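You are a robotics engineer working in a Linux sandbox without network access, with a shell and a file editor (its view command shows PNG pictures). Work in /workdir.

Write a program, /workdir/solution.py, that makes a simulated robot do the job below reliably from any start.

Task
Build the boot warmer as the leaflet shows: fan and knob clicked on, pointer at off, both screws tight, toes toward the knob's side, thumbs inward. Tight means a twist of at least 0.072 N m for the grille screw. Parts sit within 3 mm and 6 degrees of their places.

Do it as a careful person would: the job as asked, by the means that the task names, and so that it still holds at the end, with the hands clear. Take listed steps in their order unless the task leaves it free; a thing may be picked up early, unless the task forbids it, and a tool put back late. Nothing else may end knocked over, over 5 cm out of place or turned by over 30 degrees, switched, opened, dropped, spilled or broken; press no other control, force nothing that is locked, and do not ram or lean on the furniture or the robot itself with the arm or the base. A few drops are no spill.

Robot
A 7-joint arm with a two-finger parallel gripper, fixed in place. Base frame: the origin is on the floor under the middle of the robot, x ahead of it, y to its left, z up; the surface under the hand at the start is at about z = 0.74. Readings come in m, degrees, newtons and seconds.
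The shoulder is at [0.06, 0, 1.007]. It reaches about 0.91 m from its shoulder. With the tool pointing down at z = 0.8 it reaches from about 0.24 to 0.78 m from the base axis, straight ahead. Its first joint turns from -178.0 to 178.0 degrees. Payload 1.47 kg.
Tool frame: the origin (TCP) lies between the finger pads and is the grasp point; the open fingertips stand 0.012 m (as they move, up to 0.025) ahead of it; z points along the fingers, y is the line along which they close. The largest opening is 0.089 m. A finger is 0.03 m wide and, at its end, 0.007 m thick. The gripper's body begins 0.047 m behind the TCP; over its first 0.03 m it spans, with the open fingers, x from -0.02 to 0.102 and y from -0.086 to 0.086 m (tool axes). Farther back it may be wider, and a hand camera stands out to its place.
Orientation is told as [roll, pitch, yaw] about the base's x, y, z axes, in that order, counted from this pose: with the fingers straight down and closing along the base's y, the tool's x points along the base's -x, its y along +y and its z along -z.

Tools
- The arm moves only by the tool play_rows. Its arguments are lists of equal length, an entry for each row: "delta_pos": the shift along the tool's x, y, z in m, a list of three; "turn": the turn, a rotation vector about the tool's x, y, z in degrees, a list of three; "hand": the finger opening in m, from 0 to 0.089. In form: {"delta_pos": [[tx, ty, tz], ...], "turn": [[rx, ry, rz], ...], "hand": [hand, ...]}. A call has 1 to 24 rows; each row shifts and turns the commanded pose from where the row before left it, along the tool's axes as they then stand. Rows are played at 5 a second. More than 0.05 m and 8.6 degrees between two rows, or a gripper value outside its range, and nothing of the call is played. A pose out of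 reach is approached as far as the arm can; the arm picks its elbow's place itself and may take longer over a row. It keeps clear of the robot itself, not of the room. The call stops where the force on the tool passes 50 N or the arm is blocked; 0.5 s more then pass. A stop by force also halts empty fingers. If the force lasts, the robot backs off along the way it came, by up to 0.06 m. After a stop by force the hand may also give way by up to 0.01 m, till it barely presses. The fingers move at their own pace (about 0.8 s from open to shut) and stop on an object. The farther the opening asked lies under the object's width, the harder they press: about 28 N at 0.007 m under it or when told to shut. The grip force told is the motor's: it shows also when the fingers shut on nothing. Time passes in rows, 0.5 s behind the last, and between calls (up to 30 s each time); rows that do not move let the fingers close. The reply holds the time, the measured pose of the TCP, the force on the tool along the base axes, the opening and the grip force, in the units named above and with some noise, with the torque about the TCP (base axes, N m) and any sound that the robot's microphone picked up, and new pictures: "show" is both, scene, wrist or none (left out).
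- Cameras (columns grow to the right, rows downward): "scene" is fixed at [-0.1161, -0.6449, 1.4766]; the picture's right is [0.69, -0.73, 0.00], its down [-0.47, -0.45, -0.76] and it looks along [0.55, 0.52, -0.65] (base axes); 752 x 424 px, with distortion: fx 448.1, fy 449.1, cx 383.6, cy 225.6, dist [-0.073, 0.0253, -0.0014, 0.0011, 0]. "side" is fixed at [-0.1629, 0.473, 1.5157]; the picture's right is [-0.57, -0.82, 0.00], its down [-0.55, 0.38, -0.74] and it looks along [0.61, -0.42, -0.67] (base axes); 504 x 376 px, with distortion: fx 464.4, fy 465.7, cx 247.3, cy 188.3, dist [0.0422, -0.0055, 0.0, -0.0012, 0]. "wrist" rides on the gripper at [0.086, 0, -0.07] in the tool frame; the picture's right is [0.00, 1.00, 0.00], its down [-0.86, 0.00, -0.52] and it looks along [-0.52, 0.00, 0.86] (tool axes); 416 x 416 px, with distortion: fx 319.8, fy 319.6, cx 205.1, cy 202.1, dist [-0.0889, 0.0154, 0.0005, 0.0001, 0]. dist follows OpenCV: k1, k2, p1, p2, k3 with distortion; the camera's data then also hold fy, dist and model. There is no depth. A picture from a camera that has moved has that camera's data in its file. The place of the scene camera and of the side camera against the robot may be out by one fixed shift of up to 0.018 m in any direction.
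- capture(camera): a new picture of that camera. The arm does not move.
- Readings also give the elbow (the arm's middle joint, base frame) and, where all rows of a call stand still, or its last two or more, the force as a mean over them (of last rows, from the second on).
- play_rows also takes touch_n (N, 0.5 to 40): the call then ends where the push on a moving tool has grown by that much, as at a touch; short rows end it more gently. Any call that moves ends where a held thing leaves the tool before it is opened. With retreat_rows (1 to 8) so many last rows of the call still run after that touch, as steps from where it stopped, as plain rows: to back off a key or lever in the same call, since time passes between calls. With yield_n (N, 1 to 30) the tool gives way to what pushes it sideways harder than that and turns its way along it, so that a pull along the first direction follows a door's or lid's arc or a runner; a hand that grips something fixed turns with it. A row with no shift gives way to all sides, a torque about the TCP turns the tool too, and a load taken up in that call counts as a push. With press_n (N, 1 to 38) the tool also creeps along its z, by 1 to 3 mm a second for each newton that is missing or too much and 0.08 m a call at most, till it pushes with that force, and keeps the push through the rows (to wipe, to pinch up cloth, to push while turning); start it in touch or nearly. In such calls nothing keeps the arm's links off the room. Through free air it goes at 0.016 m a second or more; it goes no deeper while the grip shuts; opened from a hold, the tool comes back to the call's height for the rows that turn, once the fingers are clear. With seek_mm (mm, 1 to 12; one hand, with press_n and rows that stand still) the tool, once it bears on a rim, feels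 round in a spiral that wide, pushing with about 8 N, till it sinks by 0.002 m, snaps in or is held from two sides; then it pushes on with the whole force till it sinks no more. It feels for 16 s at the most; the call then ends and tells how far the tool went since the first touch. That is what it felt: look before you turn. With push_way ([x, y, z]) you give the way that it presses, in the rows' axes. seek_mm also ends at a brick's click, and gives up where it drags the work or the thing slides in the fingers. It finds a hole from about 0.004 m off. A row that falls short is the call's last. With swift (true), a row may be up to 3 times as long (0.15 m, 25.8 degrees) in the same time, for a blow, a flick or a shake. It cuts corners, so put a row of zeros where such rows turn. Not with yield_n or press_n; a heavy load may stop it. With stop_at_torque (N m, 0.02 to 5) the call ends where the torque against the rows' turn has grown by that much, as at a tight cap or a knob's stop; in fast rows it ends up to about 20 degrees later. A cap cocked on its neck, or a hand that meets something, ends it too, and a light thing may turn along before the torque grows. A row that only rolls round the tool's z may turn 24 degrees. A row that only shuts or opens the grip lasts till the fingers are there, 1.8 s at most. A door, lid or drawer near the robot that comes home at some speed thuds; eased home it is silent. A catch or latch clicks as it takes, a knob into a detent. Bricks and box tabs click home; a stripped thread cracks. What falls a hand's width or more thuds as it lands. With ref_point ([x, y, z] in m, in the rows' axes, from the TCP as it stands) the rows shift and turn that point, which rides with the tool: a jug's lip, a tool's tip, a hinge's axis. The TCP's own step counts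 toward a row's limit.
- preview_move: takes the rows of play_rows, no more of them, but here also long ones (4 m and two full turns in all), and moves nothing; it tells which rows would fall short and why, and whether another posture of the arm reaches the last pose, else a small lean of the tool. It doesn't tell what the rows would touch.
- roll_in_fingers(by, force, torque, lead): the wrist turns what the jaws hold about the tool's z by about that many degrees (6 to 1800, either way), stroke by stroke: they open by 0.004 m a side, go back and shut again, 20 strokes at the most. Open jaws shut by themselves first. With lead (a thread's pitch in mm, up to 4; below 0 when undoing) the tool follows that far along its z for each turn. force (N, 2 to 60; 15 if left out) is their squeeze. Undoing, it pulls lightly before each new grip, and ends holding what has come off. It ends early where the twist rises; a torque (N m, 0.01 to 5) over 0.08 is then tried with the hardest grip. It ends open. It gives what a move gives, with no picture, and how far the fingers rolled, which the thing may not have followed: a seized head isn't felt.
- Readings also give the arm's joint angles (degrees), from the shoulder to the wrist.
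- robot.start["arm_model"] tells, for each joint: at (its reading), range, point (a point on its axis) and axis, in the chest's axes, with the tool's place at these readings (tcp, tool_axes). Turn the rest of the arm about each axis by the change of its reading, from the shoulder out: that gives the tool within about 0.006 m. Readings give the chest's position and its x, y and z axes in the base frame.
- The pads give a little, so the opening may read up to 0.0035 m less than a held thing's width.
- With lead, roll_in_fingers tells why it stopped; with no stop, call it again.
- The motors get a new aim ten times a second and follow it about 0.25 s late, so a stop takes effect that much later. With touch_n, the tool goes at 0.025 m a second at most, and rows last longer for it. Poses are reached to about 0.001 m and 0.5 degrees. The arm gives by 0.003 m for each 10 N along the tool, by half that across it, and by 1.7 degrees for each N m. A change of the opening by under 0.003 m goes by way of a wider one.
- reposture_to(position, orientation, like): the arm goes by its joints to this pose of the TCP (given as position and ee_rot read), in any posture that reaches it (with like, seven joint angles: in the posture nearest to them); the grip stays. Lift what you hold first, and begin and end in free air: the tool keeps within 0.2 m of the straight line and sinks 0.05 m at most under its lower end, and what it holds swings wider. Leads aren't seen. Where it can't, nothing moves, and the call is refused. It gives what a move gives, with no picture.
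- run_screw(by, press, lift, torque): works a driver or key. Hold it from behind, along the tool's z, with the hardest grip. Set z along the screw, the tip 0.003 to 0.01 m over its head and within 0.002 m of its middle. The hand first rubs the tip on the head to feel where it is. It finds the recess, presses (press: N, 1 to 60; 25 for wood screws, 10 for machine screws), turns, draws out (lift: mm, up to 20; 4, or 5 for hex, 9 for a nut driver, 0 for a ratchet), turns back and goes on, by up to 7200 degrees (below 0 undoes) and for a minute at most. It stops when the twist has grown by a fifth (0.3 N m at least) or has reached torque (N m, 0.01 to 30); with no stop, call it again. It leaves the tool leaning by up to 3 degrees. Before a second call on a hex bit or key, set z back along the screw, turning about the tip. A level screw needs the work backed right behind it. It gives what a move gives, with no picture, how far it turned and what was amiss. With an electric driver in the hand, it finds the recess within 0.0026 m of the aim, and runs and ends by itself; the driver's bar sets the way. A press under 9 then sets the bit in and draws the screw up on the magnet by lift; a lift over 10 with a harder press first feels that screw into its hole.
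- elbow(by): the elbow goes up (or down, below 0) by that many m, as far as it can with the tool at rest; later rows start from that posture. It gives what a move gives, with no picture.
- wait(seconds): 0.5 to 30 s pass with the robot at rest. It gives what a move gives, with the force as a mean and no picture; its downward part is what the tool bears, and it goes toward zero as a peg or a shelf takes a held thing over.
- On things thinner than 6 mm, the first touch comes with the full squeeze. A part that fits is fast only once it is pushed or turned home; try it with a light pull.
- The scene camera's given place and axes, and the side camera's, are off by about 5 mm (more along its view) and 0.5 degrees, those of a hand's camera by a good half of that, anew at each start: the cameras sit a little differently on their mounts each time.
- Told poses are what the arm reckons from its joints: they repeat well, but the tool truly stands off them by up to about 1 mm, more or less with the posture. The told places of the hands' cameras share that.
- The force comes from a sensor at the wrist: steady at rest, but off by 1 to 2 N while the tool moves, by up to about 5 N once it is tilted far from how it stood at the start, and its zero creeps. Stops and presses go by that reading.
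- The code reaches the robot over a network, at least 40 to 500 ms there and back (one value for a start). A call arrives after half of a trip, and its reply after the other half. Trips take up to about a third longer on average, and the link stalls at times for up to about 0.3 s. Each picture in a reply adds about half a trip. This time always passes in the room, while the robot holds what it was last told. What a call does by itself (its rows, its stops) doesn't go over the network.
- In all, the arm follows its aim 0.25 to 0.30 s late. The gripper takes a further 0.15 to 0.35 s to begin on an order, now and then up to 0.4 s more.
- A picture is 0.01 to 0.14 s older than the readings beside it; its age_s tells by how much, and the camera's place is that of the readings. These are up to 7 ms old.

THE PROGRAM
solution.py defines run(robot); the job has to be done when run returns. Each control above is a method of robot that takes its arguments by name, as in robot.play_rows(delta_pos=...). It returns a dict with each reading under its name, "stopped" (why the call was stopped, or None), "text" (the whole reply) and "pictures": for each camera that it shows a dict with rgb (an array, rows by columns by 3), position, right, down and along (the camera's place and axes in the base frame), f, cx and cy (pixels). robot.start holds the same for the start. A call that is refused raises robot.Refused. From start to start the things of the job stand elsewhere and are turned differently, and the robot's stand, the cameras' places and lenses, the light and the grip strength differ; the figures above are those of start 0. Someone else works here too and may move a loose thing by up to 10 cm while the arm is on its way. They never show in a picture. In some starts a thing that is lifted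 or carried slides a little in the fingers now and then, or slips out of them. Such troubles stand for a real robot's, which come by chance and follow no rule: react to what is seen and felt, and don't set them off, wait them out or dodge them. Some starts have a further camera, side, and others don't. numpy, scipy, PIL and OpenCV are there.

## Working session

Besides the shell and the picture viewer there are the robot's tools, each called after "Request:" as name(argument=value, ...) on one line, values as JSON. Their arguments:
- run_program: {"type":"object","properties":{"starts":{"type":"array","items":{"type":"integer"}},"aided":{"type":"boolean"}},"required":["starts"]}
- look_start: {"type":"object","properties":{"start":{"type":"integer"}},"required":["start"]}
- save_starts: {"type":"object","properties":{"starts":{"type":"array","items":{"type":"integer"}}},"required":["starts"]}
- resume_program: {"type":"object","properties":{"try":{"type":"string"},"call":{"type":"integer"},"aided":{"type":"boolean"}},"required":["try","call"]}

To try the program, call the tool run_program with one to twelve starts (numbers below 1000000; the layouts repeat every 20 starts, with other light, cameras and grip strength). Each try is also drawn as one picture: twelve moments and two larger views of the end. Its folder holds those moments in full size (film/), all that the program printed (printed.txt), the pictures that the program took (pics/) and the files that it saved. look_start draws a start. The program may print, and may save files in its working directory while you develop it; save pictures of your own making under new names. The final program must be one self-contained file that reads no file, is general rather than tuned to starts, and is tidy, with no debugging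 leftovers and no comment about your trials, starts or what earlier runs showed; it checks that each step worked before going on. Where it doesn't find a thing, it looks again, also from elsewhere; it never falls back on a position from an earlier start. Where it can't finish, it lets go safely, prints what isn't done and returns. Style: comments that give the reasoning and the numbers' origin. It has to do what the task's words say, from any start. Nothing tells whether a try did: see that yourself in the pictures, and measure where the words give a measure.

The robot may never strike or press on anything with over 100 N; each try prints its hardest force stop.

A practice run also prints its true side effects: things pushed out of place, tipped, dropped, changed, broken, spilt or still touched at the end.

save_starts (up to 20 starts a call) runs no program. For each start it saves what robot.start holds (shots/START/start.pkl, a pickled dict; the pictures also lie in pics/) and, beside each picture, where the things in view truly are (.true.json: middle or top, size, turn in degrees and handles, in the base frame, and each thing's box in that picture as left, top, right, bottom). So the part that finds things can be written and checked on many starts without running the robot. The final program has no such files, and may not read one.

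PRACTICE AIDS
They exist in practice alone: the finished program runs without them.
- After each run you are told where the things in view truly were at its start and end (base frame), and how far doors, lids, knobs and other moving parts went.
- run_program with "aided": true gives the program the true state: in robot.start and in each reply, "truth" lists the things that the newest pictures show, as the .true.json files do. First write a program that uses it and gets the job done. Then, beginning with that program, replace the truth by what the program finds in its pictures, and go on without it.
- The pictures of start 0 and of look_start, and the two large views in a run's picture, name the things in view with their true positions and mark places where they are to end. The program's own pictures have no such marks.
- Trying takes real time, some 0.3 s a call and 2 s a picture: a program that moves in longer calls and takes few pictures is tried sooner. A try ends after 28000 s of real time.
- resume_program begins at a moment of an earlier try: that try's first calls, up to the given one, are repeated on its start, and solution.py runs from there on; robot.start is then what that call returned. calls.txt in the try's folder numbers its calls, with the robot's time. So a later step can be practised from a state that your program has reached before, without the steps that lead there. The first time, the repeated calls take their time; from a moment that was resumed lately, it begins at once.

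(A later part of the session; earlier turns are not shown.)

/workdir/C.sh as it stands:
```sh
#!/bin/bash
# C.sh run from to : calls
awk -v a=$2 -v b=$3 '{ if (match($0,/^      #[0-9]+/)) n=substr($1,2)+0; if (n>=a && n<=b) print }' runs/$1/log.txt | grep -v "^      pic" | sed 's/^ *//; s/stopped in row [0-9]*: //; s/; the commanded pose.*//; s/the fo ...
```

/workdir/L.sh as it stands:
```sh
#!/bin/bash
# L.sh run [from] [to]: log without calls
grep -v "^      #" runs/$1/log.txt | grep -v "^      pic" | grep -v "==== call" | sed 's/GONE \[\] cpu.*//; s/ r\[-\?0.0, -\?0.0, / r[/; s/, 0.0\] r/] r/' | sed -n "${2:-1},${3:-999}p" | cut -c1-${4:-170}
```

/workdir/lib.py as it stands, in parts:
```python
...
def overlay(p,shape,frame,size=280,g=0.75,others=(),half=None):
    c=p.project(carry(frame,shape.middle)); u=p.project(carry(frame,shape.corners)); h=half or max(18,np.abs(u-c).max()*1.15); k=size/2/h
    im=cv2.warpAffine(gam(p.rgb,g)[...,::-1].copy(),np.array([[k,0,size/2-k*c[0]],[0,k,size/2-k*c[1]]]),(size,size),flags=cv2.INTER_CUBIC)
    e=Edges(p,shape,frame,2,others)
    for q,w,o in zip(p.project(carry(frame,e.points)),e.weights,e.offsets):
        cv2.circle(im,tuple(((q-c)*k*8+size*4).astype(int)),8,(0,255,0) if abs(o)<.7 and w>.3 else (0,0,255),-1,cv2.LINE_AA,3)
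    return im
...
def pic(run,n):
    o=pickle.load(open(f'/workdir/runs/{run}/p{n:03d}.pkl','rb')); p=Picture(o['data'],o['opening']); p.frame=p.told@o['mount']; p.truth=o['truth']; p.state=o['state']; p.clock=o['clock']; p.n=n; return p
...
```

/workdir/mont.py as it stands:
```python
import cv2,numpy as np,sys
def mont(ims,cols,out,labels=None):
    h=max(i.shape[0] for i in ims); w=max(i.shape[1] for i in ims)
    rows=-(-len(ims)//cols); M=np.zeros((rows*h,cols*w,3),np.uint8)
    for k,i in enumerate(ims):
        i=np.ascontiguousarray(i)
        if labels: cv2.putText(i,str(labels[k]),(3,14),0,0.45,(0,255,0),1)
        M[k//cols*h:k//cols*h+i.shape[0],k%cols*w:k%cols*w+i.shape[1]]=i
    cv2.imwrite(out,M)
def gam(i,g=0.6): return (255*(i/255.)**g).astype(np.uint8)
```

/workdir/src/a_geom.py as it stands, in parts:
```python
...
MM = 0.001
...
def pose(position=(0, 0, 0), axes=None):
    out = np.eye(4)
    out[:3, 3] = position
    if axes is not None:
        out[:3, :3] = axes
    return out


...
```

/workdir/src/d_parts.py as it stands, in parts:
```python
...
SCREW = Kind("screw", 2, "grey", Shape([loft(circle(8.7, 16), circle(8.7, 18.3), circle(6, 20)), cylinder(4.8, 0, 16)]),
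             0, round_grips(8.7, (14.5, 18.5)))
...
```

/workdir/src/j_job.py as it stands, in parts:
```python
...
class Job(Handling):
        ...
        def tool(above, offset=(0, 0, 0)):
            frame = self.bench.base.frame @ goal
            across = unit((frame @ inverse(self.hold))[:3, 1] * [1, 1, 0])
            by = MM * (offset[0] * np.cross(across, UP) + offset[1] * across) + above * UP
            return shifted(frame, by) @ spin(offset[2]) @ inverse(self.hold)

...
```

Request:
run_program(starts=[21,25,26,28], aided=true)

```text
start 21: the program ran to its end; ended at 1483 s after 804 calls; force stops 0; side effects: none; picture: runs/034_start21/film.png
truly, at the start (base frame, m): filter pad middle [0.456, -0.486, 0.748], turned 171.0 degrees; fan grille middle [0.545, -0.372, 0.752], turned -159.0 degrees; scent pod middle [0.568, 0.234, 0.758], turned -99.0 degrees; boot tube middle [0.406, 0.411, 0.795], turned -77.0 degrees; drip collar middle [0.383, 0.318, 0.746], turned -9.0 degrees; boot nozzle middle [0.782, 0.162, 0.77], turned -40.0 degrees; glove tube middle [0.679, 0.347, 0.772], turned 98.0 degrees; glove nozzle middle [0.384, -0.238, 0.775], turned 72.0 degrees; scent pod middle [0.377, 0.229, 0.758], turned 172.0 degrees; boot tube middle [0.534, 0.129, 0.795], turned -161.0 degrees; drip collar middle [0.351, 0.164, 0.746], turned 12.0 degrees; boot nozzle middle [0.642, 0.143, 0.77], turned 87.0 degrees; glove tube middle [0.585, 0.317, 0.772], turned -46.0 degrees; glove nozzle middle [0.645, -0.379, 0.775], turned 133.0 degrees; fan wheel middle [0.366, -0.418, 0.752], turned -11.0 degrees; grille screw middle [0.52, -0.244, 0.75], turned 87.0 degrees
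truly, at the end (base frame, m): filter pad middle [0.528, -0.05, 0.795], turned 0.0 degrees; fan grille middle [0.528, -0.051, 0.807], turned -91.0 degrees; scent pod middle [0.564, -0.143, 0.782], turned -90.0 degrees; boot tube middle [0.564, -0.142, 0.831], turned -90.0 degrees; drip collar middle [0.565, 0.042, 0.801], turned 91.0 degrees; boot nozzle middle [0.549, -0.141, 0.897], turned -90.0 degrees; glove tube middle [0.474, 0.042, 0.805], turned 90.0 degrees; glove nozzle middle [0.474, 0.036, 0.857], turned -90.0 degrees; scent pod middle [0.564, 0.043, 0.782], turned 90.0 degrees; boot tube middle [0.565, 0.042, 0.831], turned 90.0 degrees; drip collar middle [0.565, -0.141, 0.801], turned -90.0 degrees; boot nozzle middle [0.548, 0.042, 0.897], turned -90.0 degrees; glove tube middle [0.474, -0.142, 0.805], turned -90.0 degrees; glove nozzle middle [0.473, -0.137, 0.857], turned 90.0 degrees; fan wheel middle [0.529, -0.05, 0.772], turned -60.0 degrees; grille screw middle [0.485, -0.05, 0.793], turned 148.0 degrees
122 setback: the fingers did not close on the filter pad as they should
137 setback: the filter pad was not where it had been
187 setback: the grille slipped out of the fingers
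216 setback: the grille slipped out of the fingers
416 setback: a screw did not come tight (the bit has found no recess)
484 setback: a screw did not come tight (it turns freely and follows no thread)
708 setback: a screw did not come tight (the bit has left its recess)
1128 setback: the drip collar slipped out of the fingers
1418 setback: a move fell short (None)

start 25: the program ran to its end; ended at 1197 s after 600 calls; force stops 0; side effects: none; picture: runs/034_start25/film.png
truly, at the start (base frame, m): filter pad middle [0.569, -0.297, 0.748], turned 1.0 degrees; fan grille middle [0.461, -0.312, 0.752], turned -96.0 degrees; scent pod middle [0.331, -0.253, 0.758], turned -24.0 degrees; boot tube middle [0.658, 0.135, 0.795], turned -40.0 degrees; drip collar middle [0.452, 0.121, 0.746], turned -102.0 degrees; boot nozzle middle [0.672, -0.101, 0.77], turned -166.0 degrees; glove tube middle [0.545, 0.126, 0.772], turned 55.0 degrees; glove nozzle middle [0.548, -0.639, 0.775], turned -38.0 degrees; scent pod middle [0.342, 0.057, 0.758], turned -60.0 degrees; boot tube middle [0.435, 0.38, 0.795], turned 176.0 degrees; drip collar middle [0.419, 0.247, 0.746], turned 67.0 degrees; boot nozzle middle [0.503, 0.229, 0.77], turned 180.0 degrees; glove tube middle [0.315, 0.154, 0.772], turned 29.0 degrees; glove nozzle middle [0.586, -0.494, 0.775], turned -24.0 degrees; fan wheel middle [0.342, -0.506, 0.752], turned 29.0 degrees; grille screw middle [0.621, -0.382, 0.75], turned -36.0 degrees
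truly, at the end (base frame, m): filter pad middle [0.529, -0.1, 0.795], turned -90.0 degrees; fan grille middle [0.53, -0.1, 0.807], turned -90.0 degrees; scent pod middle [0.565, -0.007, 0.782], turned 90.0 degrees; boot tube middle [0.565, -0.008, 0.831], turned -90.0 degrees; drip collar middle [0.564, -0.192, 0.801], turned 90.0 degrees; boot nozzle middle [0.549, -0.192, 0.897], turned -90.0 degrees; glove tube middle [0.474, -0.009, 0.805], turned 90.0 degrees; glove nozzle middle [0.474, -0.186, 0.857], turned 90.0 degrees; scent pod middle [0.565, -0.193, 0.782], turned -90.0 degrees; boot tube middle [0.564, -0.192, 0.831], turned 90.0 degrees; drip collar middle [0.565, -0.008, 0.801], turned -90.0 degrees; boot nozzle middle [0.549, -0.008, 0.897], turned -90.0 degrees; glove tube middle [0.474, -0.192, 0.805], turned 90.0 degrees; glove nozzle middle [0.474, -0.015, 0.857], turned -90.0 degrees; fan wheel middle [0.529, -0.1, 0.772], turned 0.0 degrees; grille screw middle [0.485, -0.1, 0.793], turned 21.0 degrees
238 setback: the screw was not where it had been

start 26: the program ran to its end; ended at 1331 s after 516 calls; force stops 0; side effects: none; picture: runs/034_start26/film.png
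truly, at the start (base frame, m): filter pad middle [0.332, -0.613, 0.748], turned -144.0 degrees; fan grille middle [0.562, -0.414, 0.752], turned -105.0 degrees; scent pod middle [0.309, -0.124, 0.758], turned -67.0 degrees; boot tube middle [0.452, 0.275, 0.795], turned -81.0 degrees; drip collar middle [0.312, 0.064, 0.746], turned 30.0 degrees; boot nozzle middle [0.662, -0.09, 0.77], turned 179.0 degrees; glove tube middle [0.531, 0.247, 0.772], turned 94.0 degrees; glove nozzle middle [0.505, -0.548, 0.775], turned -174.0 degrees; scent pod middle [0.292, 0.227, 0.758], turned 109.0 degrees; boot tube middle [0.43, 0.068, 0.795], turned 85.0 degrees; drip collar middle [0.604, 0.107, 0.746], turned 98.0 degrees; boot nozzle middle [0.392, 0.192, 0.77], turned -107.0 degrees; glove tube middle [0.645, -0.004, 0.772], turned 67.0 degrees; glove nozzle middle [0.601, -0.527, 0.775], turned -57.0 degrees; fan wheel middle [0.498, -0.325, 0.752], turned 8.0 degrees; grille screw middle [0.309, -0.318, 0.75], turned -177.0 degrees
truly, at the end (base frame, m): filter pad middle [0.485, -0.134, 0.799], turned -131.0 degrees; fan grille middle [0.586, 0.071, 0.752], turned -152.0 degrees; scent pod middle [0.309, -0.119, 0.758], turned -69.0 degrees; boot tube middle [0.452, 0.275, 0.795], turned -81.0 degrees; drip collar middle [0.312, 0.064, 0.746], turned 30.0 degrees; boot nozzle middle [0.662, -0.09, 0.77], turned 179.0 degrees; glove tube middle [0.531, 0.247, 0.772], turned 94.0 degrees; glove nozzle middle [0.505, -0.548, 0.775], turned -174.0 degrees; scent pod middle [0.292, 0.227, 0.758], turned 109.0 degrees; boot tube middle [0.43, 0.068, 0.795], turned 85.0 degrees; drip collar middle [0.607, 0.11, 0.746], turned 101.0 degrees; boot nozzle middle [0.392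, 0.192, 0.77], turned -107.0 degrees; glove tube middle [0.645, -0.004, 0.772], turned 67.0 degrees; glove nozzle middle [0.601, -0.527, 0.775], turned -57.0 degrees; fan wheel middle [0.484, -0.135, 0.776], turned 49.0 degrees; grille screw middle [0.446, -0.055, 0.772], turned -179.0 degrees
246 setback: the screw was not where it had been
464 setback: a move fell short (None)
484 setback: the screwdriver did not come straight
501 setback: the screwdriver did not come straight
518 setback: the screwdriver did not come straight
535 setback: the screwdriver did not come straight
724 setback: a move fell short (None)
744 setback: the screwdriver did not come straight
760 setback: the screwdriver did not come straight
777 setback: the screwdriver did not come straight
871 setback: a screw did not come tight (the bit has found no recess)
888 setback: the screwdriver did not come straight
1005 setback: a screw did not come tight (the bit has left its recess)
1092 setback: a screw did not come tight (the bit has found no recess)
1109 setback: the screwdriver did not come straight
1126 setback: the screwdriver did not come straight
1143 setback: the screwdriver did not come straight
1220 setback: a screw did not come tight (the bit has left its recess)
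1282 setback: a screw did not come tight (the bit has left its recess)
1299 setback: the screwdriver was not seen in the hand
1312 setback: the screwdriver slipped out of the fingers
1312 stopped: too many setbacks
1331 not done: fit a knob, fit a scent pod, fit a scent pod, fit a boot tube, fit a boot tube, fit a drip collar, fit a drip collar, fit a boot nozzle, fit a boot nozzle, fit a glove tube, fit a glove tube, fit a glove nozzle, fit a glove nozzle, tighten a screw, tighten a screw

start 28: the program ran to its end; ended at 1281 s after 667 calls; force stops 0; side effects: none; picture: runs/034_start28/film.png
truly, at the start (base frame, m): filter pad middle [0.444, 0.081, 0.748], turned -112.0 degrees; fan grille middle [0.65, 0.268, 0.752], turned 95.0 degrees; scent pod middle [0.103, 0.397, 0.758], turned -113.0 degrees; boot tube middle [0.155, 0.447, 0.795], turned -113.0 degrees; drip collar middle [0.404, 0.702, 0.746], turned 89.0 degrees; boot nozzle middle [0.109, 0.575, 0.77], turned -17.0 degrees; glove tube middle [0.172, 0.536, 0.772], turned 51.0 degrees; glove nozzle middle [0.714, 0.161, 0.775], turned -169.0 degrees; scent pod middle [0.23, 0.5, 0.758], turned 145.0 degrees; boot tube middle [0.21, 0.625, 0.795], turned -39.0 degrees; drip collar middle [0.185, 0.74, 0.746], turned 4.0 degrees; boot nozzle middle [0.299, 0.544, 0.77], turned 116.0 degrees; glove tube middle [0.05, 0.468, 0.772], turned -22.0 degrees; glove nozzle middle [0.838, 0.133, 0.775], turned -118.0 degrees; fan wheel middle [0.738, 0.063, 0.752], turned 114.0 degrees; grille screw middle [0.584, 0.182, 0.75], turned 46.0 degrees
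truly, at the end (base frame, m): filter pad middle [0.444, 0.374, 0.795], turned -135.0 degrees; fan grille middle [0.445, 0.374, 0.807], turned -45.0 degrees; scent pod middle [0.535, 0.333, 0.782], turned 135.0 degrees; boot tube middle [0.404, 0.465, 0.831], turned 135.0 degrees; drip collar middle [0.534, 0.334, 0.801], turned -45.0 degrees; boot nozzle middle [0.393, 0.453, 0.897], turned -45.0 degrees; glove tube middle [0.34, 0.401, 0.805], turned 135.0 degrees; glove nozzle middle [0.344, 0.396, 0.857], turned -45.0 degrees; scent pod middle [0.404, 0.465, 0.782], turned 135.0 degrees; boot tube middle [0.534, 0.334, 0.831], turned -45.0 degrees; drip collar middle [0.405, 0.465, 0.801], turned -45.0 degrees; boot nozzle middle [0.523, 0.323, 0.897], turned -45.0 degrees; glove tube middle [0.47, 0.27, 0.805], turned 135.0 degrees; glove nozzle middle [0.466, 0.275, 0.857], turned 135.0 degrees; fan wheel middle [0.444, 0.374, 0.772], turned 105.0 degrees; grille screw middle [0.413, 0.343, 0.793], turned -74.0 degrees
160 setback: the screw was not where it had been
719 setback: the knob slipped out of the fingers
1190 setback: the glove nozzle slipped out of the fingers
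```

View /workdir/runs/034_start26/film.png

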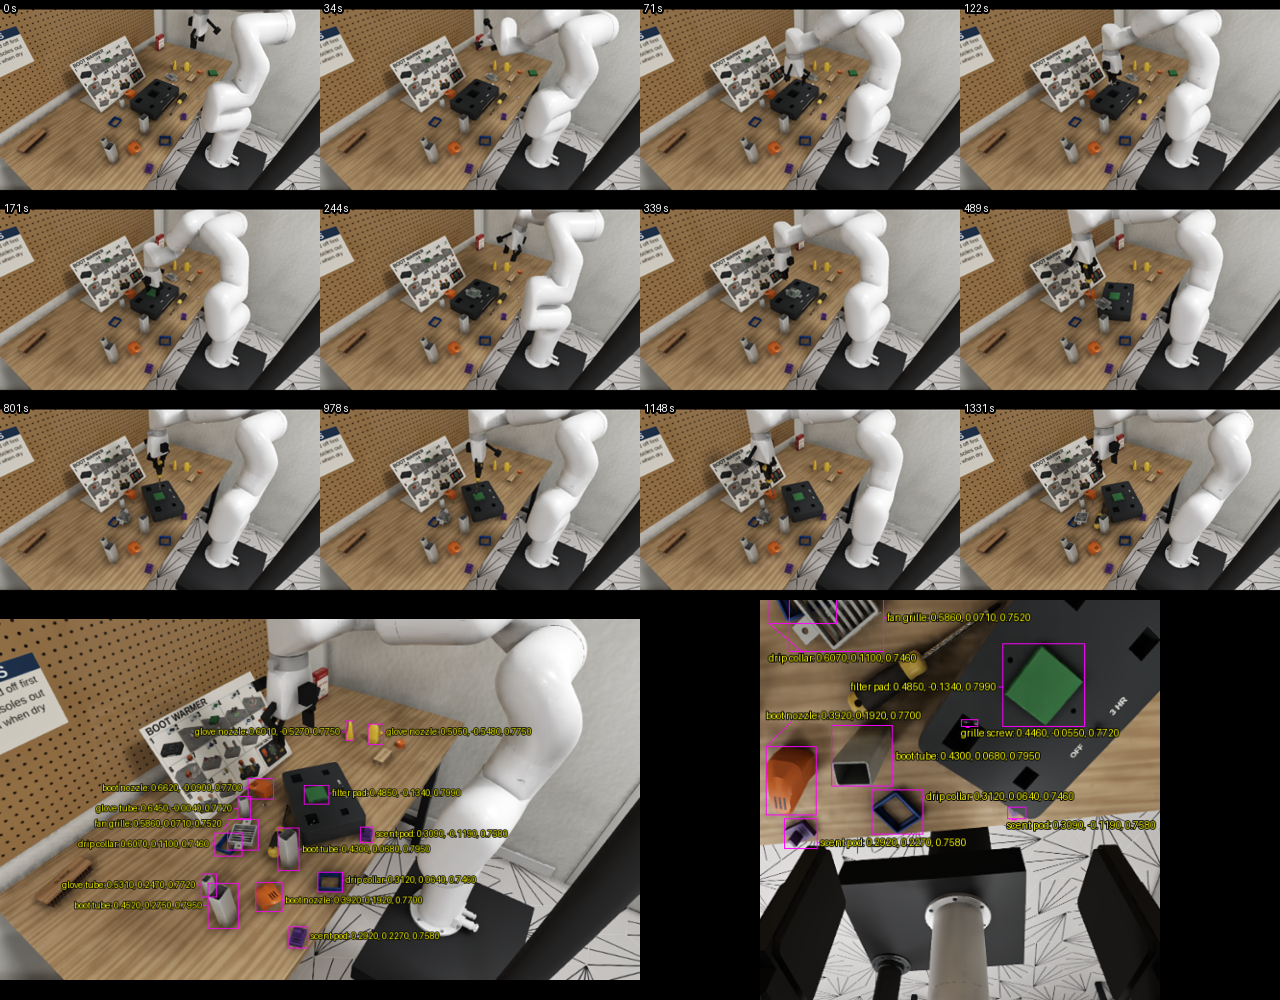

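```bash
cd /workdir; ls runs/034_start21 | grep -v "\.pkl\|\.p$"; cat runs/034_start21/printed.txt | tail -3; ./L.sh 034_start26 1 110
```

```text
calls.txt
film
film.png
log.txt
pics
printed.txt
solution.py
708 setback: a screw did not come tight (the bit has left its recess)
1128 setback: the drip collar slipped out of the fingers
1418 setback: a move fell short (None)
   search all () ['boot nozzle 0.92 (407.4,187.0,740.0;-106.3)', 'boot nozzle 0.77 (662.5,-106.0,740.0;179.0)', 'glove nozzle 0.82 (596.9,-521.5,740.0;-56.9)', 'glove noz
   mount [-1.94  2.02  3.57] [-0.33  0.2   0.13] missing []
[85] take fan wheel (497.3,-324.9,740.0;6.8) cost 1.0 w 16 gap 6.0 tilt 0 skew 0.0 tips [0.0, 0.0, 13.0] short 0
   review ['fan wheel 0.74 1.3mm 1d', 'screw 0.61 1.2mm 0d'] 
   review ['fan wheel 0.74 0.4mm 0d', 'screw 0.56 0.5mm 0d'] 
   p20 true-held [0.3, 1.0, -0.1] yaw 0 tilt 0 op 16.0
   hold same cpu 0.1
   base 0.94 d[-0.1, -0.1] r[0.1] (514.4,-150.0,795.0;-89.9)
   p21 true-held [0.7, 1.1, 0.1] yaw 0 tilt 1 op 16.0
   hold same cpu 0.2
   base 0.68 d[0.0, 1.2] r[-0.2] (515.6,-150.1,795.0;-90.0)
   press True left -0.1 short 0
   base 0.86 d[0.1, -1.2] r[0.2] (514.4,-150.1,795.0;-89.8)
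   sitting fan wheel 0.0 pics 1 p22 cpu 0.2 ([-0.4, 0.1, 0.0], 0, 0)
[136 #77] >>> fitted: fan wheel
[136] take filter pad (332.2,-612.9,740.0;36.0) cost 2.7 w 58 gap 6.0 tilt 0 skew 0.0 tips [-0.0, -0.0, 9.5] short 0
   review ['filter pad 0.95 0.4mm 0d', 'knob 0.90 0.8mm 2d', 'screw 0.61 4.0mm 0d'] 
   review ['filter pad 0.94 0.3mm 0d', 'knob 0.89 0.3mm 0d'] 
   p25 true-held [0.1, 0.5, -0.3] yaw 1 tilt 0 op 57.9
   hold same cpu 0.2
   base 0.84 d[0.0, -0.2] r[0.0] (514.1,-150.2,795.0;-89.8)
   p26 true-held [0.1, 0.5, -0.6] yaw 0 tilt 0 op 57.9
   hold same cpu 0.1
   base 0.43 d[-0.0, 0.7] r[-0.2] (514.9,-150.1,795.0;-90.0)
   press True left -0.1 short 0
   base 0.91 d[-0.8, -0.2] r[0.0] (514.6,-149.3,795.0;-90.0)
   sitting filter pad 0.0 pics 1 p27 cpu 0.1 ([-1.6, -0.7, 0.0], 0, 0)
[178 #101] >>> fitted: filter pad
[178] take grille (561.7,-413.5,740.0;75.2) cost 1.7 w 8 gap 6.0 tilt 0 skew 0.0 tips [0.0, -0.0, 15.5] short 0
   review ['glove nozzle 0.66 1.4mm 1d', 'grille 0.89 1.2mm 0d', 'screw 0.67 5.7mm 0d'] 
   review ['grille 0.86 0.3mm 0d', 'screw 0.70 0.8mm 0d'] 
   p30 true-held [-0.9, 0.5, -0.6] yaw 0 tilt 0 op 8.0
   hold same cpu 0.4
   base 0.86 d[0.8, -0.3] r[0.1] (514.3,-150.2,795.0;-89.9)
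   p31 true-held [-1.1, 0.4, 0.2] yaw 0 tilt 0 op 8.0
   hold same cpu 0.5
   base 0.63 d[-0.1, 0.4] r[0.1] (514.7,-150.1,795.0;-89.8)
   press True left 0.1 short 0
   base 0.87 d[-0.0, -0.3] r[-0.1] (514.5,-150.1,795.0;-89.9)
   base 0.80 d[-0.0, -0.0] r[0.1] (514.4,-150.1,795.0;-89.9)
   sitting grille 0.0 pics 2 p33 cpu 1.0 ([-1.4, -1.0, -0.5], 0, 0)
[225 #129] >>> fitted: grille
[225] take screw (400.4,-386.0,740.0;0.0) cost 1.1 w 9 gap 6.0 tilt 0 skew 0.0 tips [0.0, 6.0, 13.5] short 0
   review ['screwdriver 0.67 1.9mm 1d', 'screw 0.63 2.3mm 0d'] GONE ['screw'] cpu 0.1
[234] look_around
   review ['knob 0.90 1.3mm 1d', 'wooden block 0.88 0.6mm 0d'] 
   review ['screwdriver 0.67 0.7mm 1d', 'wooden block 0.81 1.1mm 0d', 'screw 0.78 2.9mm 0d'] 
   search ['screw'] (False,) ['screw 0.50 (407.0,-387.8,740.0;0.0)'] cpu 0.1
   search [] (True,) [] cpu 0.0
[246 #140] >>> setback: the screw was not where it had been
[246] recover
[246] take screw (306.9,-318.6,740.0;0.0) cost 1.1 w 9 gap 6.0 tilt 0 skew 0.0 tips [0.0, 6.0, 13.5] short 0
   review ['screwdriver 0.77 1.3mm 1d', 'scent pod 0.77 1.2mm 0d', 'screw 0.68 2.9mm 0d', 'screw 0.76 1.0mm 0d'] 
   review ['screwdriver 0.78 0.7mm 0d', 'scent pod 0.79 1.2mm 0d', 'screw 0.71 0.5mm 0d', 'screw 0.80 0.3mm 0d'] 
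   p39 true-held [0.2, 0.1, 0.1] yaw 0 tilt 1 op 9.3
   hold same cpu 0.1
   base 0.90 d[-0.1, -0.2] r[-0.1] (514.3,-150.0,795.0;-90.0)
   p40 true-held [0.9, 0.1, -0.4] yaw 0 tilt 1 op 9.3
   hold same cpu 0.1
   base 0.87 d[-0.1, -0.4] r[-0.1] (513.8,-149.9,795.0;-90.0)
   press False left 9.9 short 0
   p41 true-held [-0.2, -0.2, -0.8] yaw 0 tilt 8 op 9.3
   hold same cpu 0.1
   base 0.90 d[-0.2, 0.2] r[-0.0] (514.0,-149.7,795.0;-90.0)
   press False left 8.4 short 0
   p42 true-held [-2.7, 0.3, -2.7] yaw 0 tilt 23 op 9.0
   hold same cpu 0.1
   base 0.89 d[0.2, 0.0] r[-0.0] (514.0,-149.9,795.0;-90.1)
   press False left 5.5 short 0
   p43 true-held [-2.6, -0.1, -1.8] yaw 0 tilt 23 op 9.0
   hold same cpu 0.1
   base 0.85 d[0.1, -0.0] r[0.0] (514.0,-150.0,795.0;-90.0)
   press True left -2.5 short 0
   base 0.94 d[-0.1, 0.4] r[0.1] (514.4,-149.9,795.0;-89.9)
   sitting screw 0.0 pics 1 p44 cpu 0.1 ([-6.4, -0.1, 3.7], 0, 80)
[315 #182] >>> fitted: screw
[315] take screw (407.0,-386.8,740.0;0.0) cost 0.9 w 9 gap 6.0 tilt 0 skew 0.0 tips [0.0, -7.5, 13.5] short 0
   review ['screw 0.60 0.2mm 0d'] 
   review ['screw 0.66 0.5mm 0d'] 
   hold same cpu 0.2
   base 0.78 d[0.3, -0.2] r[0.0] (514.2,-150.2,795.0;-89.9)
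   hold same cpu 0.1
   base 0.51 d[-0.1, 0.0] r[-0.1] (514.2,-150.1,795.0;-90.0)
   press True left -1.3 short 0
   base 0.75 d[-0.2, 0.1] r[0.1] (514.3,-149.9,795.0;-89.8)
   sitting screw 0.0 pics 1 p49 cpu 0.2 None
[353 #206] >>> fitted: screw
[353] take screwdriver (384.4,-198.6,753.3;-87.1) cost 0.0 w 33 gap 4.5 tilt 12 skew 0.0 tips [6.8, -1.5, -49.6] short 0
   review ['screwdriver 0.71 1.3mm 0d'] 
   review ['screwdriver 0.70 1.2mm 1d'] 
   base 1.00 d[-0.7, 0.2] r[-0.0] (514.5,-149.2,795.0;-89.8)
   driver lean -2.0 G 24 cpu 0.3
   base 1.00 d[0.4, 0.2] r[0.0] (514.7,-149.6,795.0;-89.8)
[464 #245] >>> setback: a move fell short (None)
   base 0.15 d[0.0, 0.0] r[0.0] (514.7,-149.6,795.0;-89.8)
   driver lean -20.0 G 18 cpu 0.2
[484 #256] >>> setback: the screwdriver did not come straight
   base 0.13 d[0.0, 0.0] r[0.0] (514.7,-149.6,795.0;-89.8)
   driver lean -20.0 G 18 cpu 0.2
[501 #267] >>> setback: the screwdriver did not come straight
   base 0.12 d[0.0, 0.0] r[0.0] (514.7,-149.6,795.0;-89.8)
   driver lean -20.0 G 18 cpu 0.2
[518 #278] >>> setback: the screwdriver did not come straight
   base 0.12 d[0.0, 0.0] r[0.0] (514.7,-149.6,795.0;-89.8)
   driver lean -20.0 G 18 cpu 0.2
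[535 #289] >>> setback: the screwdriver did not come straight
   base 0.13 d[0.0, 0.0] r[0.0] (514.7,-149.6,795.0;-89.8)
   driver lean -12.0 G 22 cpu 0.2
   base 0.09 d[0.0, 0.0] r[0.0] (514.7,-149.6,795.0;-89.8)
[724 #311] >>> setback: a move fell short (None)
```

```bash
cd /workdir && cat > t1.py <<'E'
from lib import *
ims=[]
for n in [38,39,40,41,42,43,44,47,48,49,52,54]:
    p=pic('034_start26',n); s=p.state
    if s['held']=='screw': F=p.tool@s['hold']
    elif n==38: F=[f for k,f,_ in s['things'] if k=='screw'][0]
    else: F=s['base']@pose(np.array([0,-29,-6.7])*MM)
    ims.append(overlay(p,SCREW.shape,F,340,half=40))
mont(ims,4,'v/a.png',[38,39,40,41,42,43,44,47,48,49,52,54])
E
python3 t1.py; ./C.sh 034_start26 155 182 200; ./C.sh 034_start26 234 246 260
```

```text
#155 play3  t276 p[0.4785,-0.1498,0.8487] [0.0,0.1,180.0] F[0.1,0.1,-0.3] Tz0.0 op9.3/21.9 q7 -19 
p40 true-held [0.9,0.1,-0.4] yaw 0 tilt 1 op 9.3
hold same cpu 0.1
base 0.87 d[-0.1,-0.4,0.0] r[0.0,0.0,-0.1] (513.8,-149.9,795.0;-90.0)
#157 play2  t278 p[0.4791,-0.1499,0.8422] [0.0,0.1,180.0] F[0.0,0.1,-0.2] Tz0.0 op9.3/21.3 q7 -18 
#158 play6 T3 t280 p[0.4789,-0.1509,0.837] [0.0,0.1,180.0] F[-0.2,0.0,0.5] Tz0.01 op9.3/20.9 q7 -18 ["TOUCH
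#159 play5 T7 t282 p[0.4786,-0.1504,0.8365] [0.0,0.1,180.0] F[0.1,0.0,0.1] Tz0.0 op9.3/21.5 q7 -18 ["TOUCH
press False left 9.9 short 0
#160 play2  t283 p[0.4786,-0.1502,0.8447] [0.0,0.1,180.0] F[0.1,-0.1,0.0] Tz0.0 op9.3/21.3 q7 -19 
p41 true-held [-0.2,-0.2,-0.8] yaw 0 tilt 8 op 9.3
hold same cpu 0.1
base 0.90 d[-0.2,0.2,0.0] r[0.0,0.0,-0.0] (514.0,-149.7,795.0;-90.0)
#162 play2  t286 p[0.4765,-0.1498,0.8419] [-0.4,-0.1,179.9] F[-0.1,0.0,-0.2] Tz0.0 op9.3/21.7 q7 -19 
#163 play6 T3 t287 p[0.4775,-0.15,0.8358] [-0.4,-0.1,180.0] F[-0.1,0.2,0.3] Tz0.0 op9.3/21.6 q7 -19 ["TOUCH
#164 play4 T7 t289 p[0.4778,-0.1503,0.835] [-0.3,0.2,-180.0] F[0.0,0.1,0.0] Tz0.0 op9.0/21.4 q7 -19 ["TOUCH
press False left 8.4 short 0
#165 play2  t290 p[0.4766,-0.1497,0.8439] [0.0,-0.2,-179.9] F[0.1,0.0,-0.4] Tz0.01 op9.0/21.8 q7 -19 
p42 true-held [-2.7,0.3,-2.7] yaw 0 tilt 23 op 9.0
hold same cpu 0.1
base 0.89 d[0.2,0.0,0.0] r[0.0,0.0,-0.0] (514.0,-149.9,795.0;-90.1)
#167 play2  t293 p[0.481,-0.15,0.8427] [0.0,-0.2,-179.9] F[0.0,-0.1,-0.3] Tz0.0 op9.0/22.0 q7 -18 
#168 play6 T3 t294 p[0.4817,-0.1503,0.8336] [-0.3,0.2,-180.0] F[1.2,0.3,-0.4] Tz-0.01 op9.0/22.0 q7 -19 ["TOUCH
#169 play4 T7 t296 p[0.4814,-0.1504,0.8321] [-0.3,0.2,-180.0] F[0.5,-0.1,0.3] Tz-0.01 op9.0/21.5 q7 -19 ["TOUCH
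#170 play4 T12 t298 p[0.4818,-0.1504,0.8321] [-0.3,0.2,-180.0] F[0.2,0.0,0.2] Tz0.0 op9.0/21.6 q7 -19 ["TOUCH
#171 play5 T20 t300 p[0.4821,-0.1508,0.8321] [-0.2,0.4,-179.9] F[-0.1,0.2,1.3] Tz0.01 op9.0/21.7 q7 -19 ["TOUCH
press False left 5.5 short 0
#172 play3  t301 p[0.481,-0.15,0.8436] [-0.3,-0.1,-179.9] F[0.2,0.0,-0.2] Tz0.0 op9.0/22.6 q7 -19 
p43 true-held [-2.6,-0.1,-1.8] yaw 0 tilt 23 op 9.0
hold same cpu 0.1
base 0.85 d[0.1,-0.0,0.0] r[0.0,0.0,0.0] (514.0,-150.0,795.0;-90.0)
#174 play2  t303 p[0.4781,-0.1518,0.8424] [0.1,0.2,-179.9] F[0.1,0.0,-0.3] Tz0.0 op9.0/21.3 q7 -19 
#175 play6 T3 t305 p[0.4786,-0.1515,0.835] [0.1,0.1,-179.9] F[0.1,0.2,0.4] Tz0.01 op9.0/22.3 q7 -19 ["TOUCH
#176 play4 T7 t307 p[0.4793,-0.1515,0.8337] [0.1,0.1,-179.9] F[0.1,0.1,-0.3] Tz0.01 op9.0/22.0 q7 -19 ["TOUCH
#177 play4 T12 t309 p[0.4794,-0.1522,0.8241] [0.1,0.3,-180.0] F[-0.9,-0.3,5.7] Tz0.0 op9.0/21.4 q7 -18 
press True left -2.5 short 0
#178 play1  t310 p[0.4783,-0.1527,0.8241] [0.1,0.3,-180.0] F[0.3,0.3,0.2] Tz0.0 op9.0/22.2 q7 -19 
#179 play3  t312 p[0.4784,-0.1529,0.8243] [0.1,0.3,-180.0] F[0.2,-0.3,0.4] Tz0.0 op14.7/0.0 q7 -19 
#180 play5  t314 p[0.4784,-0.1518,0.8686] [0.1,0.3,-180.0] F[0.1,0.0,-0.2] Tz0.0 op14.7/0.0 q7 -20 
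#181 play1  t315 p[0.4787,-0.1518,0.895] [0.2,0.3,-179.9] F[0.1,0.2,-0.3] Tz0.01 op14.7/0.1 q7 -20 
base 0.94 d[-0.1,0.4,0.0] r[0.0,0.0,0.1] (514.4,-149.9,795.0;-89.9)
sitting screw 0.0 pics 1 p44 cpu 0.1 ([-6.4,-0.1,3.7],0,80)
[315 #182] >>> fitted: screw
[315] ==== call 182 fit_part ['screw']
[315] take screw (407.0,-386.8,740.0;0.0) cost 0.9 w 9 gap 6.0 tilt 0 skew 0.0 tips [0.0,-7.5,13.5] short 0
#234 play3  t404 p[0.5636,-0.0516,1.0023] [-0.2,-0.1,-89.7] F[0.2,0.0,-1.0] Tz-0.01 op31.7/20.5 q7 -96 
driver lean -2.0 G 24 cpu 0.3
#236 play2  t406 p[0.5637,-0.0512,1.0454] [-0.1,-0.1,-89.7] F[0.1,0.0,-1.1] Tz0.0 op31.7/21.0 q7 -96 
#237 repo  t409 p[0.4857,-0.1498,1.045] [0.1,-0.1,160.6] F[0.0,0.0,-1.1] Tz-0.01 op31.7/21.0 q7 0 
#238 play2  t411 p[0.4854,-0.1491,1.0097] [0.1,-0.1,160.7] F[0.1,0.2,-1.1] Tz0.0 op31.7/21.3 q7 0 
base 1.00 d[0.4,0.2,0.0] r[0.0,0.0,0.0] (514.7,-149.6,795.0;-89.8)
#240 play2  t413 p[0.4846,-0.1507,0.9934] [-0.2,0.0,160.7] F[-0.1,0.0,-0.9] Tz-0.01 op31.7/21.0 q7 -0 
#241 play19 T2 t415 p[0.485,-0.1505,0.9858] [-0.3,0.0,160.7] F[0.0,0.2,0.1] Tz-0.01 op31.7/21.0 q7 -0 ["TOUCH
#242 play2  t417 p[0.4847,-0.1503,0.9919] [-0.2,0.1,160.7] F[0.0,0.1,-1.1] Tz-0.01 op31.7/21.0 q7 -0 
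#243 run_  t440 p[0.4826,-0.1467,0.9677] [-0.9,1.7,86.6] F[-0.2,0.1,0.0] Tz-0.02 op31.7/21.4 q7 76 ['turned: 55.0','stopped: the twist has grown']
#244 run_  t462 p[0.4828,-0.148,0.9677] [-0.9,1.5,86.6] F[-0.4,0.4,0.7] Tz-0.02 op32.0/21.4 q7 75 ['turned: 65.0','stopped: the twist has grown']
#245 play2  t464 p[0.4813,-0.1469,0.9813] [-0.3,1.4,86.8] F[0.2,0.3,-14.9] Tz0.02 op32.0/20.4 q7 75 
[464 #245] >>> setback: a move fell short (None)
#246 play2  t466 p[0.4838,-0.148,1.0516] [-0.4,1.4,86.8] F[0.6,0.3,-17.6] Tz0.01 op32.0/20.8 q7 75 
```

View /workdir/v/a.png

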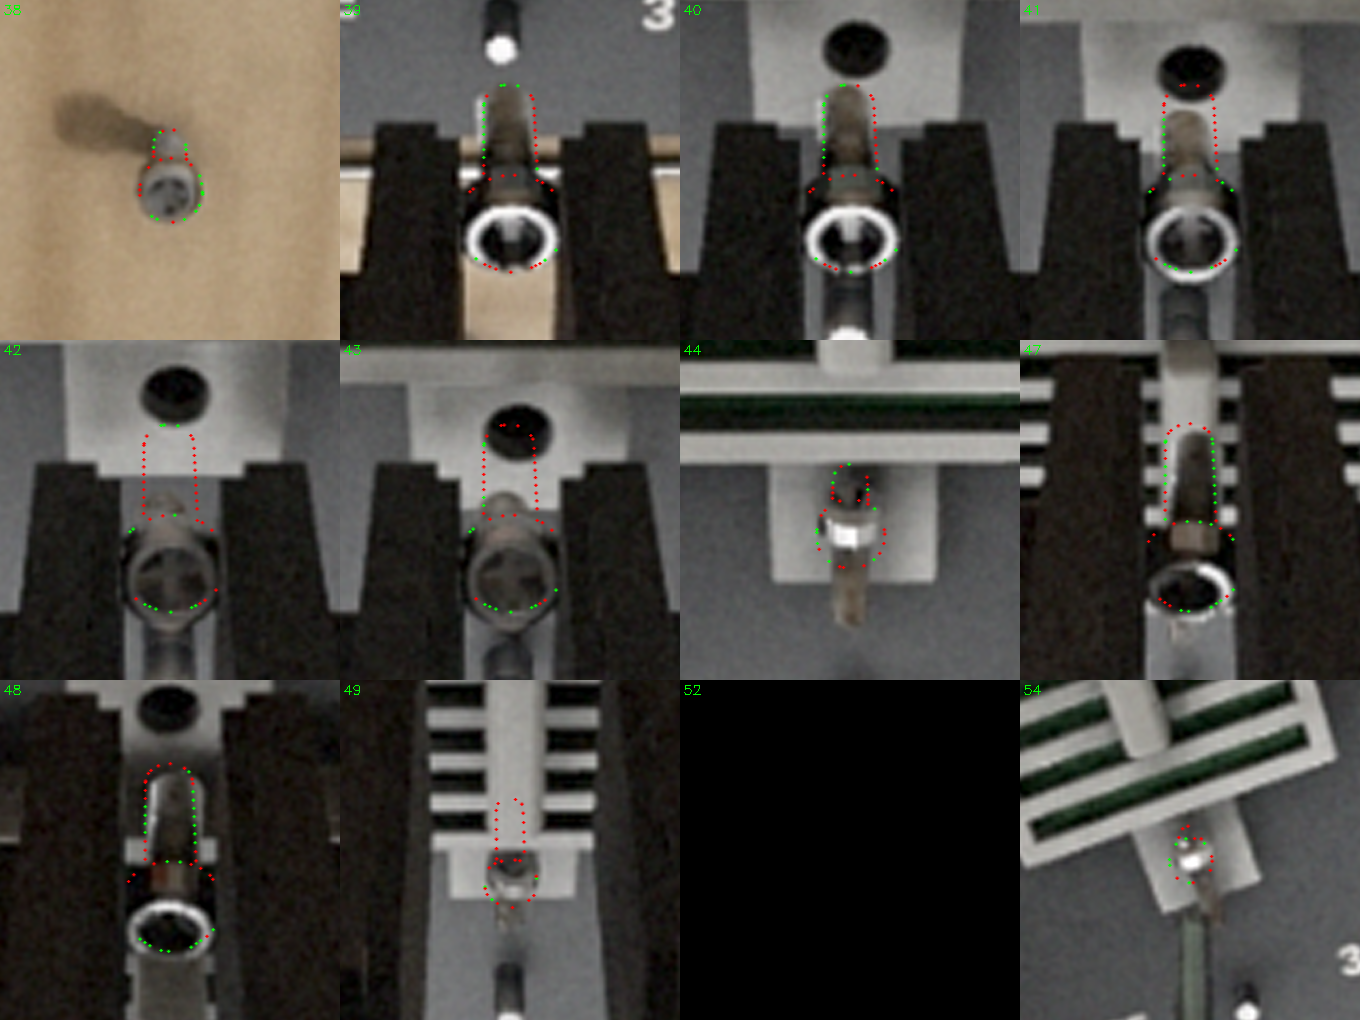

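```bash
cd /workdir && for r in 21 25 28; do echo == $r; ./L.sh 034_start$r | grep -v "^   base\|hold same\|^   review\|>>> fitted\|recover\|tightened" | sed 's/ cost / c/; s/ gap.*tilt/ tilt/; s/ skew 0.0//; s/ cpu [0-9.]*//' | awk '/true-held/{ gsub(/[\[\],]/," "); if ($3*$3+$4*$4+$5*$5<9 && $9<3 && $7*$7<9) next } /sitting/{ if ($0 ~ / 0.0 pics 1 /) next } /press True/{ if ($4<1.6+$6 && $4>-1.6+$6) next} /take/{ if (prev ~ /take/) {prev=$0; next}; if(prev!="") print prev; prev=$0; next} {if(prev!="") print prev; prev=""; print}' | cut -c1-150; done
```

```text
== 21
   search all () ['boot nozzle 0.86 (625.4,143.3,740.0;87.6)', 'boot nozzle 0.86 (791.8,173.9,740.0;-39.6)', 'glove nozzle 0.87 (381.2,-245.2,740.0;71
   mount [ 3.04 -0.04 -0.11] [-0.2   0.1   0.14] missing []
[106] take filter pad (455.0,-486.4,740.0;80.8) c2.7 w 58 tilt 0 tips [-0.0, -0.0, 9.5] short 0
[122 #87] >>> setback: the fingers did not close on the filter pad as they should
[124] take filter pad (455.5,-486.6,740.0;80.7) c2.7 w 58 tilt 0 tips [0.0, 0.0, 9.5] short 0
[128] look_around
   search ['filter pad'] (False,) ['filter pad 0.92 (400.5,-516.1,740.0;80.5)']
   search [] (True,) []
[137 #99] >>> setback: the filter pad was not where it had been
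[171] take grille (544.7,-373.0,740.0;20.5) c1.7 w 8 tilt 0 tips [-0.0, -0.0, 15.5] short 0
[187 #133] >>> setback: the grille slipped out of the fingers
[187] look_around
   search ['grille'] (False,) ['grille 0.93 (546.6,-373.0,740.0;19.6)']
   search [] (True,) []
[198] take grille (546.6,-373.0,740.0;19.6) c2.4 w 8 tilt 0 tips [-0.0, -0.0, 15.5] short 0
[216 #154] >>> setback: the grille slipped out of the fingers
[216] look_around
   search ['grille'] (False,) ['grille 0.92 (564.8,-294.9,740.0;173.6)']
   search [] (True,) []
[317] take screwdriver (326.5,0.7,753.3;-85.2) c0.0 w 33 tilt 0 tips [10.0, 0.0, -49.4] short 0
   driver lean -2.0 G 22
[416 #268] >>> setback: a screw did not come tight (the bit has found no recess)
   driver lean -1.0 G 22
[484 #288] >>> setback: a screw did not come tight (it turns freely and follows no thread)
   driver lean -2.0 G 22
   driver lean -1.0 G 22
[708 #331] >>> setback: a screw did not come tight (the bit has left its recess)
   driver lean -2.0 G 22
   driver lean -2.0 G 18
   sitting screw 0.0 pics 2 p76 ([0.5, 0.4, 0.0], 0, 0)
[942] take scent pod (376.6,228.3,740.0;-8.1) c2.0 w 6 tilt 0 tips [-0.0, -0.0, 21.0] short 12
   p85 true-held  0.1  0.1  6.2  yaw 0 tilt 1 op 6.0
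   hold d[0.0, -0.0, -6.5] r[-0.0]
[999] take boot tube (533.8,127.8,740.0;18.6) c1.6 w 40 tilt 0 tips [-0.0, -0.0, 62.5] short 0
   sitting boot tube 0.0 pics 3 p99 ([0.6, 0.4, -0.0], 0, 0)
[1110] take drip collar (350.6,163.3,740.0;12.1) c3.8 w 50 tilt 0 tips [0.0, -0.0, 3.0] short 20
[1128 #543] >>> setback: the drip collar slipped out of the fingers
[1128] look_around
   search ['drip collar'] (False,) []
   search ['drip collar'] (True,) []
   search ['drip collar'] (False,) []
   search ['drip collar'] (True,) []
[1145] look_everywhere
   search ['drip collar'] (False,) ['drip collar 0.70 (383.9,126.2,740.0;8.3)']
   search [] (True,) []
[1220] take boot nozzle (626.4,143.9,740.0;86.7) c2.7 w 47 tilt 0 tips [-0.0, -1.0, 10.5] short 0
   p136 true-held  -0.6  -1.1  3.1  yaw 0 tilt 3 op 47.3
   hold d[0.0, 0.0, -2.5] r[-0.0]
   p137 true-held  -0.6  -0.1  0.2  yaw 0 tilt 3 op 47.3
   sitting boot nozzle 0.0 pics 2 p139 ([-0.3, 0.3, 0.0], 0, 0)
[1261] take boot nozzle (793.7,174.3,740.0;-38.0) c5.3 w 47 tilt 15 tips [-0.0, 3.2, 17.2] short 0
   sitting boot nozzle 0.0 pics 2 p145 ([0.5, 1.2, 0.0], 0, 0)
[1372] take glove nozzle (381.1,-245.1,740.0;71.5) c9.6 w 26 tilt 25 tips [8.1, 0.0, 10.0] short 0
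   press False left 15.2 short 0
   hold d[-0.8, -0.0, 1.8] r[0.0]
   press False left 16.9 short 0
   p161 true-held  -0.8  0.3  1.2  yaw 0 tilt 3 op 26.0
[1418 #757] >>> setback: a move fell short (None)
[1419] take glove nozzle (650.0,-384.4,740.0;133.2) c9.5 w 26 tilt 25 tips [8.1, 0.0, 10.0] short 0
   p165 true-held  0.6  -0.4  2.0  yaw 0 tilt 5 op 26.0
   p166 true-held  0.7  -0.3  1.8  yaw 0 tilt 4 op 26.0
   press False left 18.8 short 0
   p167 true-held  -0.5  0.3  2.2  yaw 0 tilt 4 op 26.0
   press False left 18.4 short 0
   hold d[2.1, -0.0, -4.5] r[-0.0]
   press True left -2.6 short 0
   sitting glove nozzle 0.0 pics 4 p172 ([-0.7, -2.3, -0.0], 0, 0)
== 25
   search all () ['boot nozzle 0.91 (501.6,212.4,740.0;-180.0)', 'boot nozzle 0.82 (675.0,-116.8,740.0;-165.9)', 'glove nozzle 0.84 (579.1,-490.3,740.
   mount [-2.26  0.16  4.86] [-0.18 -0.04 -0.03] missing []
[221] take screw (661.7,-489.9,740.0;0.0) c6.2 w 9 tilt 25 tips [6.1, -10.5, 18.9] short 0
[228] look_around
   search ['screw'] (False,) ['screw 0.67 (661.2,-484.9,740.0;0.0)']
   search [] (True,) []
[238 #159] >>> setback: the screw was not where it had been
[238] take screw (661.2,-484.9,740.0;0.0) c6.2 w 9 tilt 25 tips [10.5, -6.1, 18.9] short 0
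   p44 true-held  1.9  -0.7  1.0  yaw 0 tilt 4 op 9.2
[273] take screwdriver (375.6,-89.8,753.3;-86.9) c0.0 w 33 tilt 6 tips [8.4, -0.9, -49.5] short 0
   driver lean -2.0 G 24
   driver lean -2.0 G 24
   driver lean -4.0 G 24
   sitting screw 0.0 pics 2 p57 ([1.0, 0.6, 0.0], 0, 0)
[734] take scent pod (329.9,-253.3,740.0;156.9) c2.0 w 6 tilt 0 tips [-0.0, -0.0, 21.0] short 12
   sitting scent pod 0.0 pics 4 p71 ([1.7, 1.8, 0.0], 0, 0)
[891] take drip collar (418.5,246.3,740.0;67.3) c3.6 w 50 tilt 0 tips [0.0, -0.0, 3.0] short 20
   press True left 21.8 short 20
[968] take boot nozzle (502.7,213.1,740.0;179.6) c1.8 w 47 tilt 0 tips [-0.0, -1.0, 10.5] short 0
   sitting boot nozzle 0.0 pics 2 p102 ([1.5, 0.8, 0.0], 0, 0)
== 28
   search all () ['boot nozzle 0.92 (113.3,588.8,740.0;-16.6)', 'boot nozzle 0.89 (284.2,536.5,740.0;116.8)', 'glove nozzle 0.84 (719.7,163.1,740.0;-1
   mount [ 1.42  1.9  -1.65] [-0.02  0.13  0.22] missing []
[143] take grille (648.8,268.5,740.0;94.9) c1.7 w 8 tilt 0 tips [0.0, -0.0, 15.5] short 0
[150] look_around
   search ['screw'] (False,) ['screw 0.72 (582.8,182.3,740.0;0.0)']
   search [] (True,) []
[160 #112] >>> setback: the screw was not where it had been
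[256] take screwdriver (280.4,236.0,753.3;-40.6) c0.0 w 33 tilt 0 tips [10.0, -0.0, -49.4] short 0
   driver lean -8.0 G 22
   driver lean -2.0 G 16
   driver lean -1.0 G 14
   sitting screw 0.0 pics 2 p57 None
   sitting screw 0.0 pics 2 p59 ([-0.2, -0.2, 0.0], 0, 0)
[702] take knob (520.1,-3.1,740.0;-173.8) c1.2 w 32 tilt 0 tips [0.0, 0.0, 5.5] short 0
[719 #291] >>> setback: the knob slipped out of the fingers
[719] look_around
   search ['knob'] (False,) ['knob 0.90 (520.3,-3.7,740.0;175.2)']
   search [] (True,) []
[732] take knob (520.3,-3.7,740.0;175.2) c1.5 w 32 tilt 0 tips [0.0, 0.0, 5.5] short 0
   hold d[0.0, -0.0, 1.5] r[0.0]
[766] take scent pod (228.8,499.1,740.0;145.7) c2.0 w 6 tilt 0 tips [0.0, -0.0, 21.0] short 12
   sitting scent pod 0.0 pics 2 p74 ([-0.5, 0.1, 0.0], 0, 0)
[902] take drip collar (185.2,740.0,740.0;3.5) c7.8 w 58 tilt 15 tips [-0.0, 4.3, 7.2] short 19
   p92 true-held  -1.3  0.2  3.8  yaw 0 tilt 3 op 58.1
   hold d[0.4, 0.0, -1.4] r[0.0]
   p93 true-held  -1.0  0.0  1.8  yaw 0 tilt 3 op 58.1
[972] take boot nozzle (113.3,588.8,740.0;-16.6) c1.7 w 47 tilt 0 tips [0.0, -1.0, 10.5] short 0
   sitting boot nozzle 0.0 pics 2 p105 ([-0.4, -0.7, 0.0], 0, 0)
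[1011] take boot nozzle (285.5,537.5,740.0;115.4) c2.2 w 47 tilt 0 tips [0.0, -1.0, 10.5] short 0
   sitting boot nozzle 0.0 pics 2 p111 ([0.0, -0.1, 0.0], 0, 0)
[1121] take glove nozzle (721.4,162.3,740.0;-170.5) c9.8 w 26 tilt 25 tips [8.1, -0.0, 10.0] short 0
   p125 true-held  -0.7  0.1  2.7  yaw 0 tilt 3 op 25.8
   hold d[1.1, 0.0, -2.3] r[-0.0]
   press False left 16.7 short 0
   press False left 16.3 short 0
[1166] clear_way
[1166] shift
[1166] take glove nozzle (840.5,139.7,740.0;-111.2) c9.6 w 52 tilt 25 skew 0 tips [7.2, 1.9, 38.9] short 0
[1185] set_down
[1190 #614] >>> setback: the glove nozzle slipped out of the fingers
[1190] look_around
   search ['glove nozzle'] (False,) []
   search ['glove nozzle'] (True,) ['glove nozzle 0.90 (705.0,404.4,755.9;8.1) FALLEN']
[1201] clear_way
[1201] shift
[1201] take glove nozzle (705.0,404.4,755.9;8.1) c15.8 w 52 tilt 55 skew 0 tips [7.2, 4.4, 32.4] short 0
[1222] set_down
   p135 true-held  -0.1  -1.0  0.3  yaw -1 tilt 3 op 52.7
```

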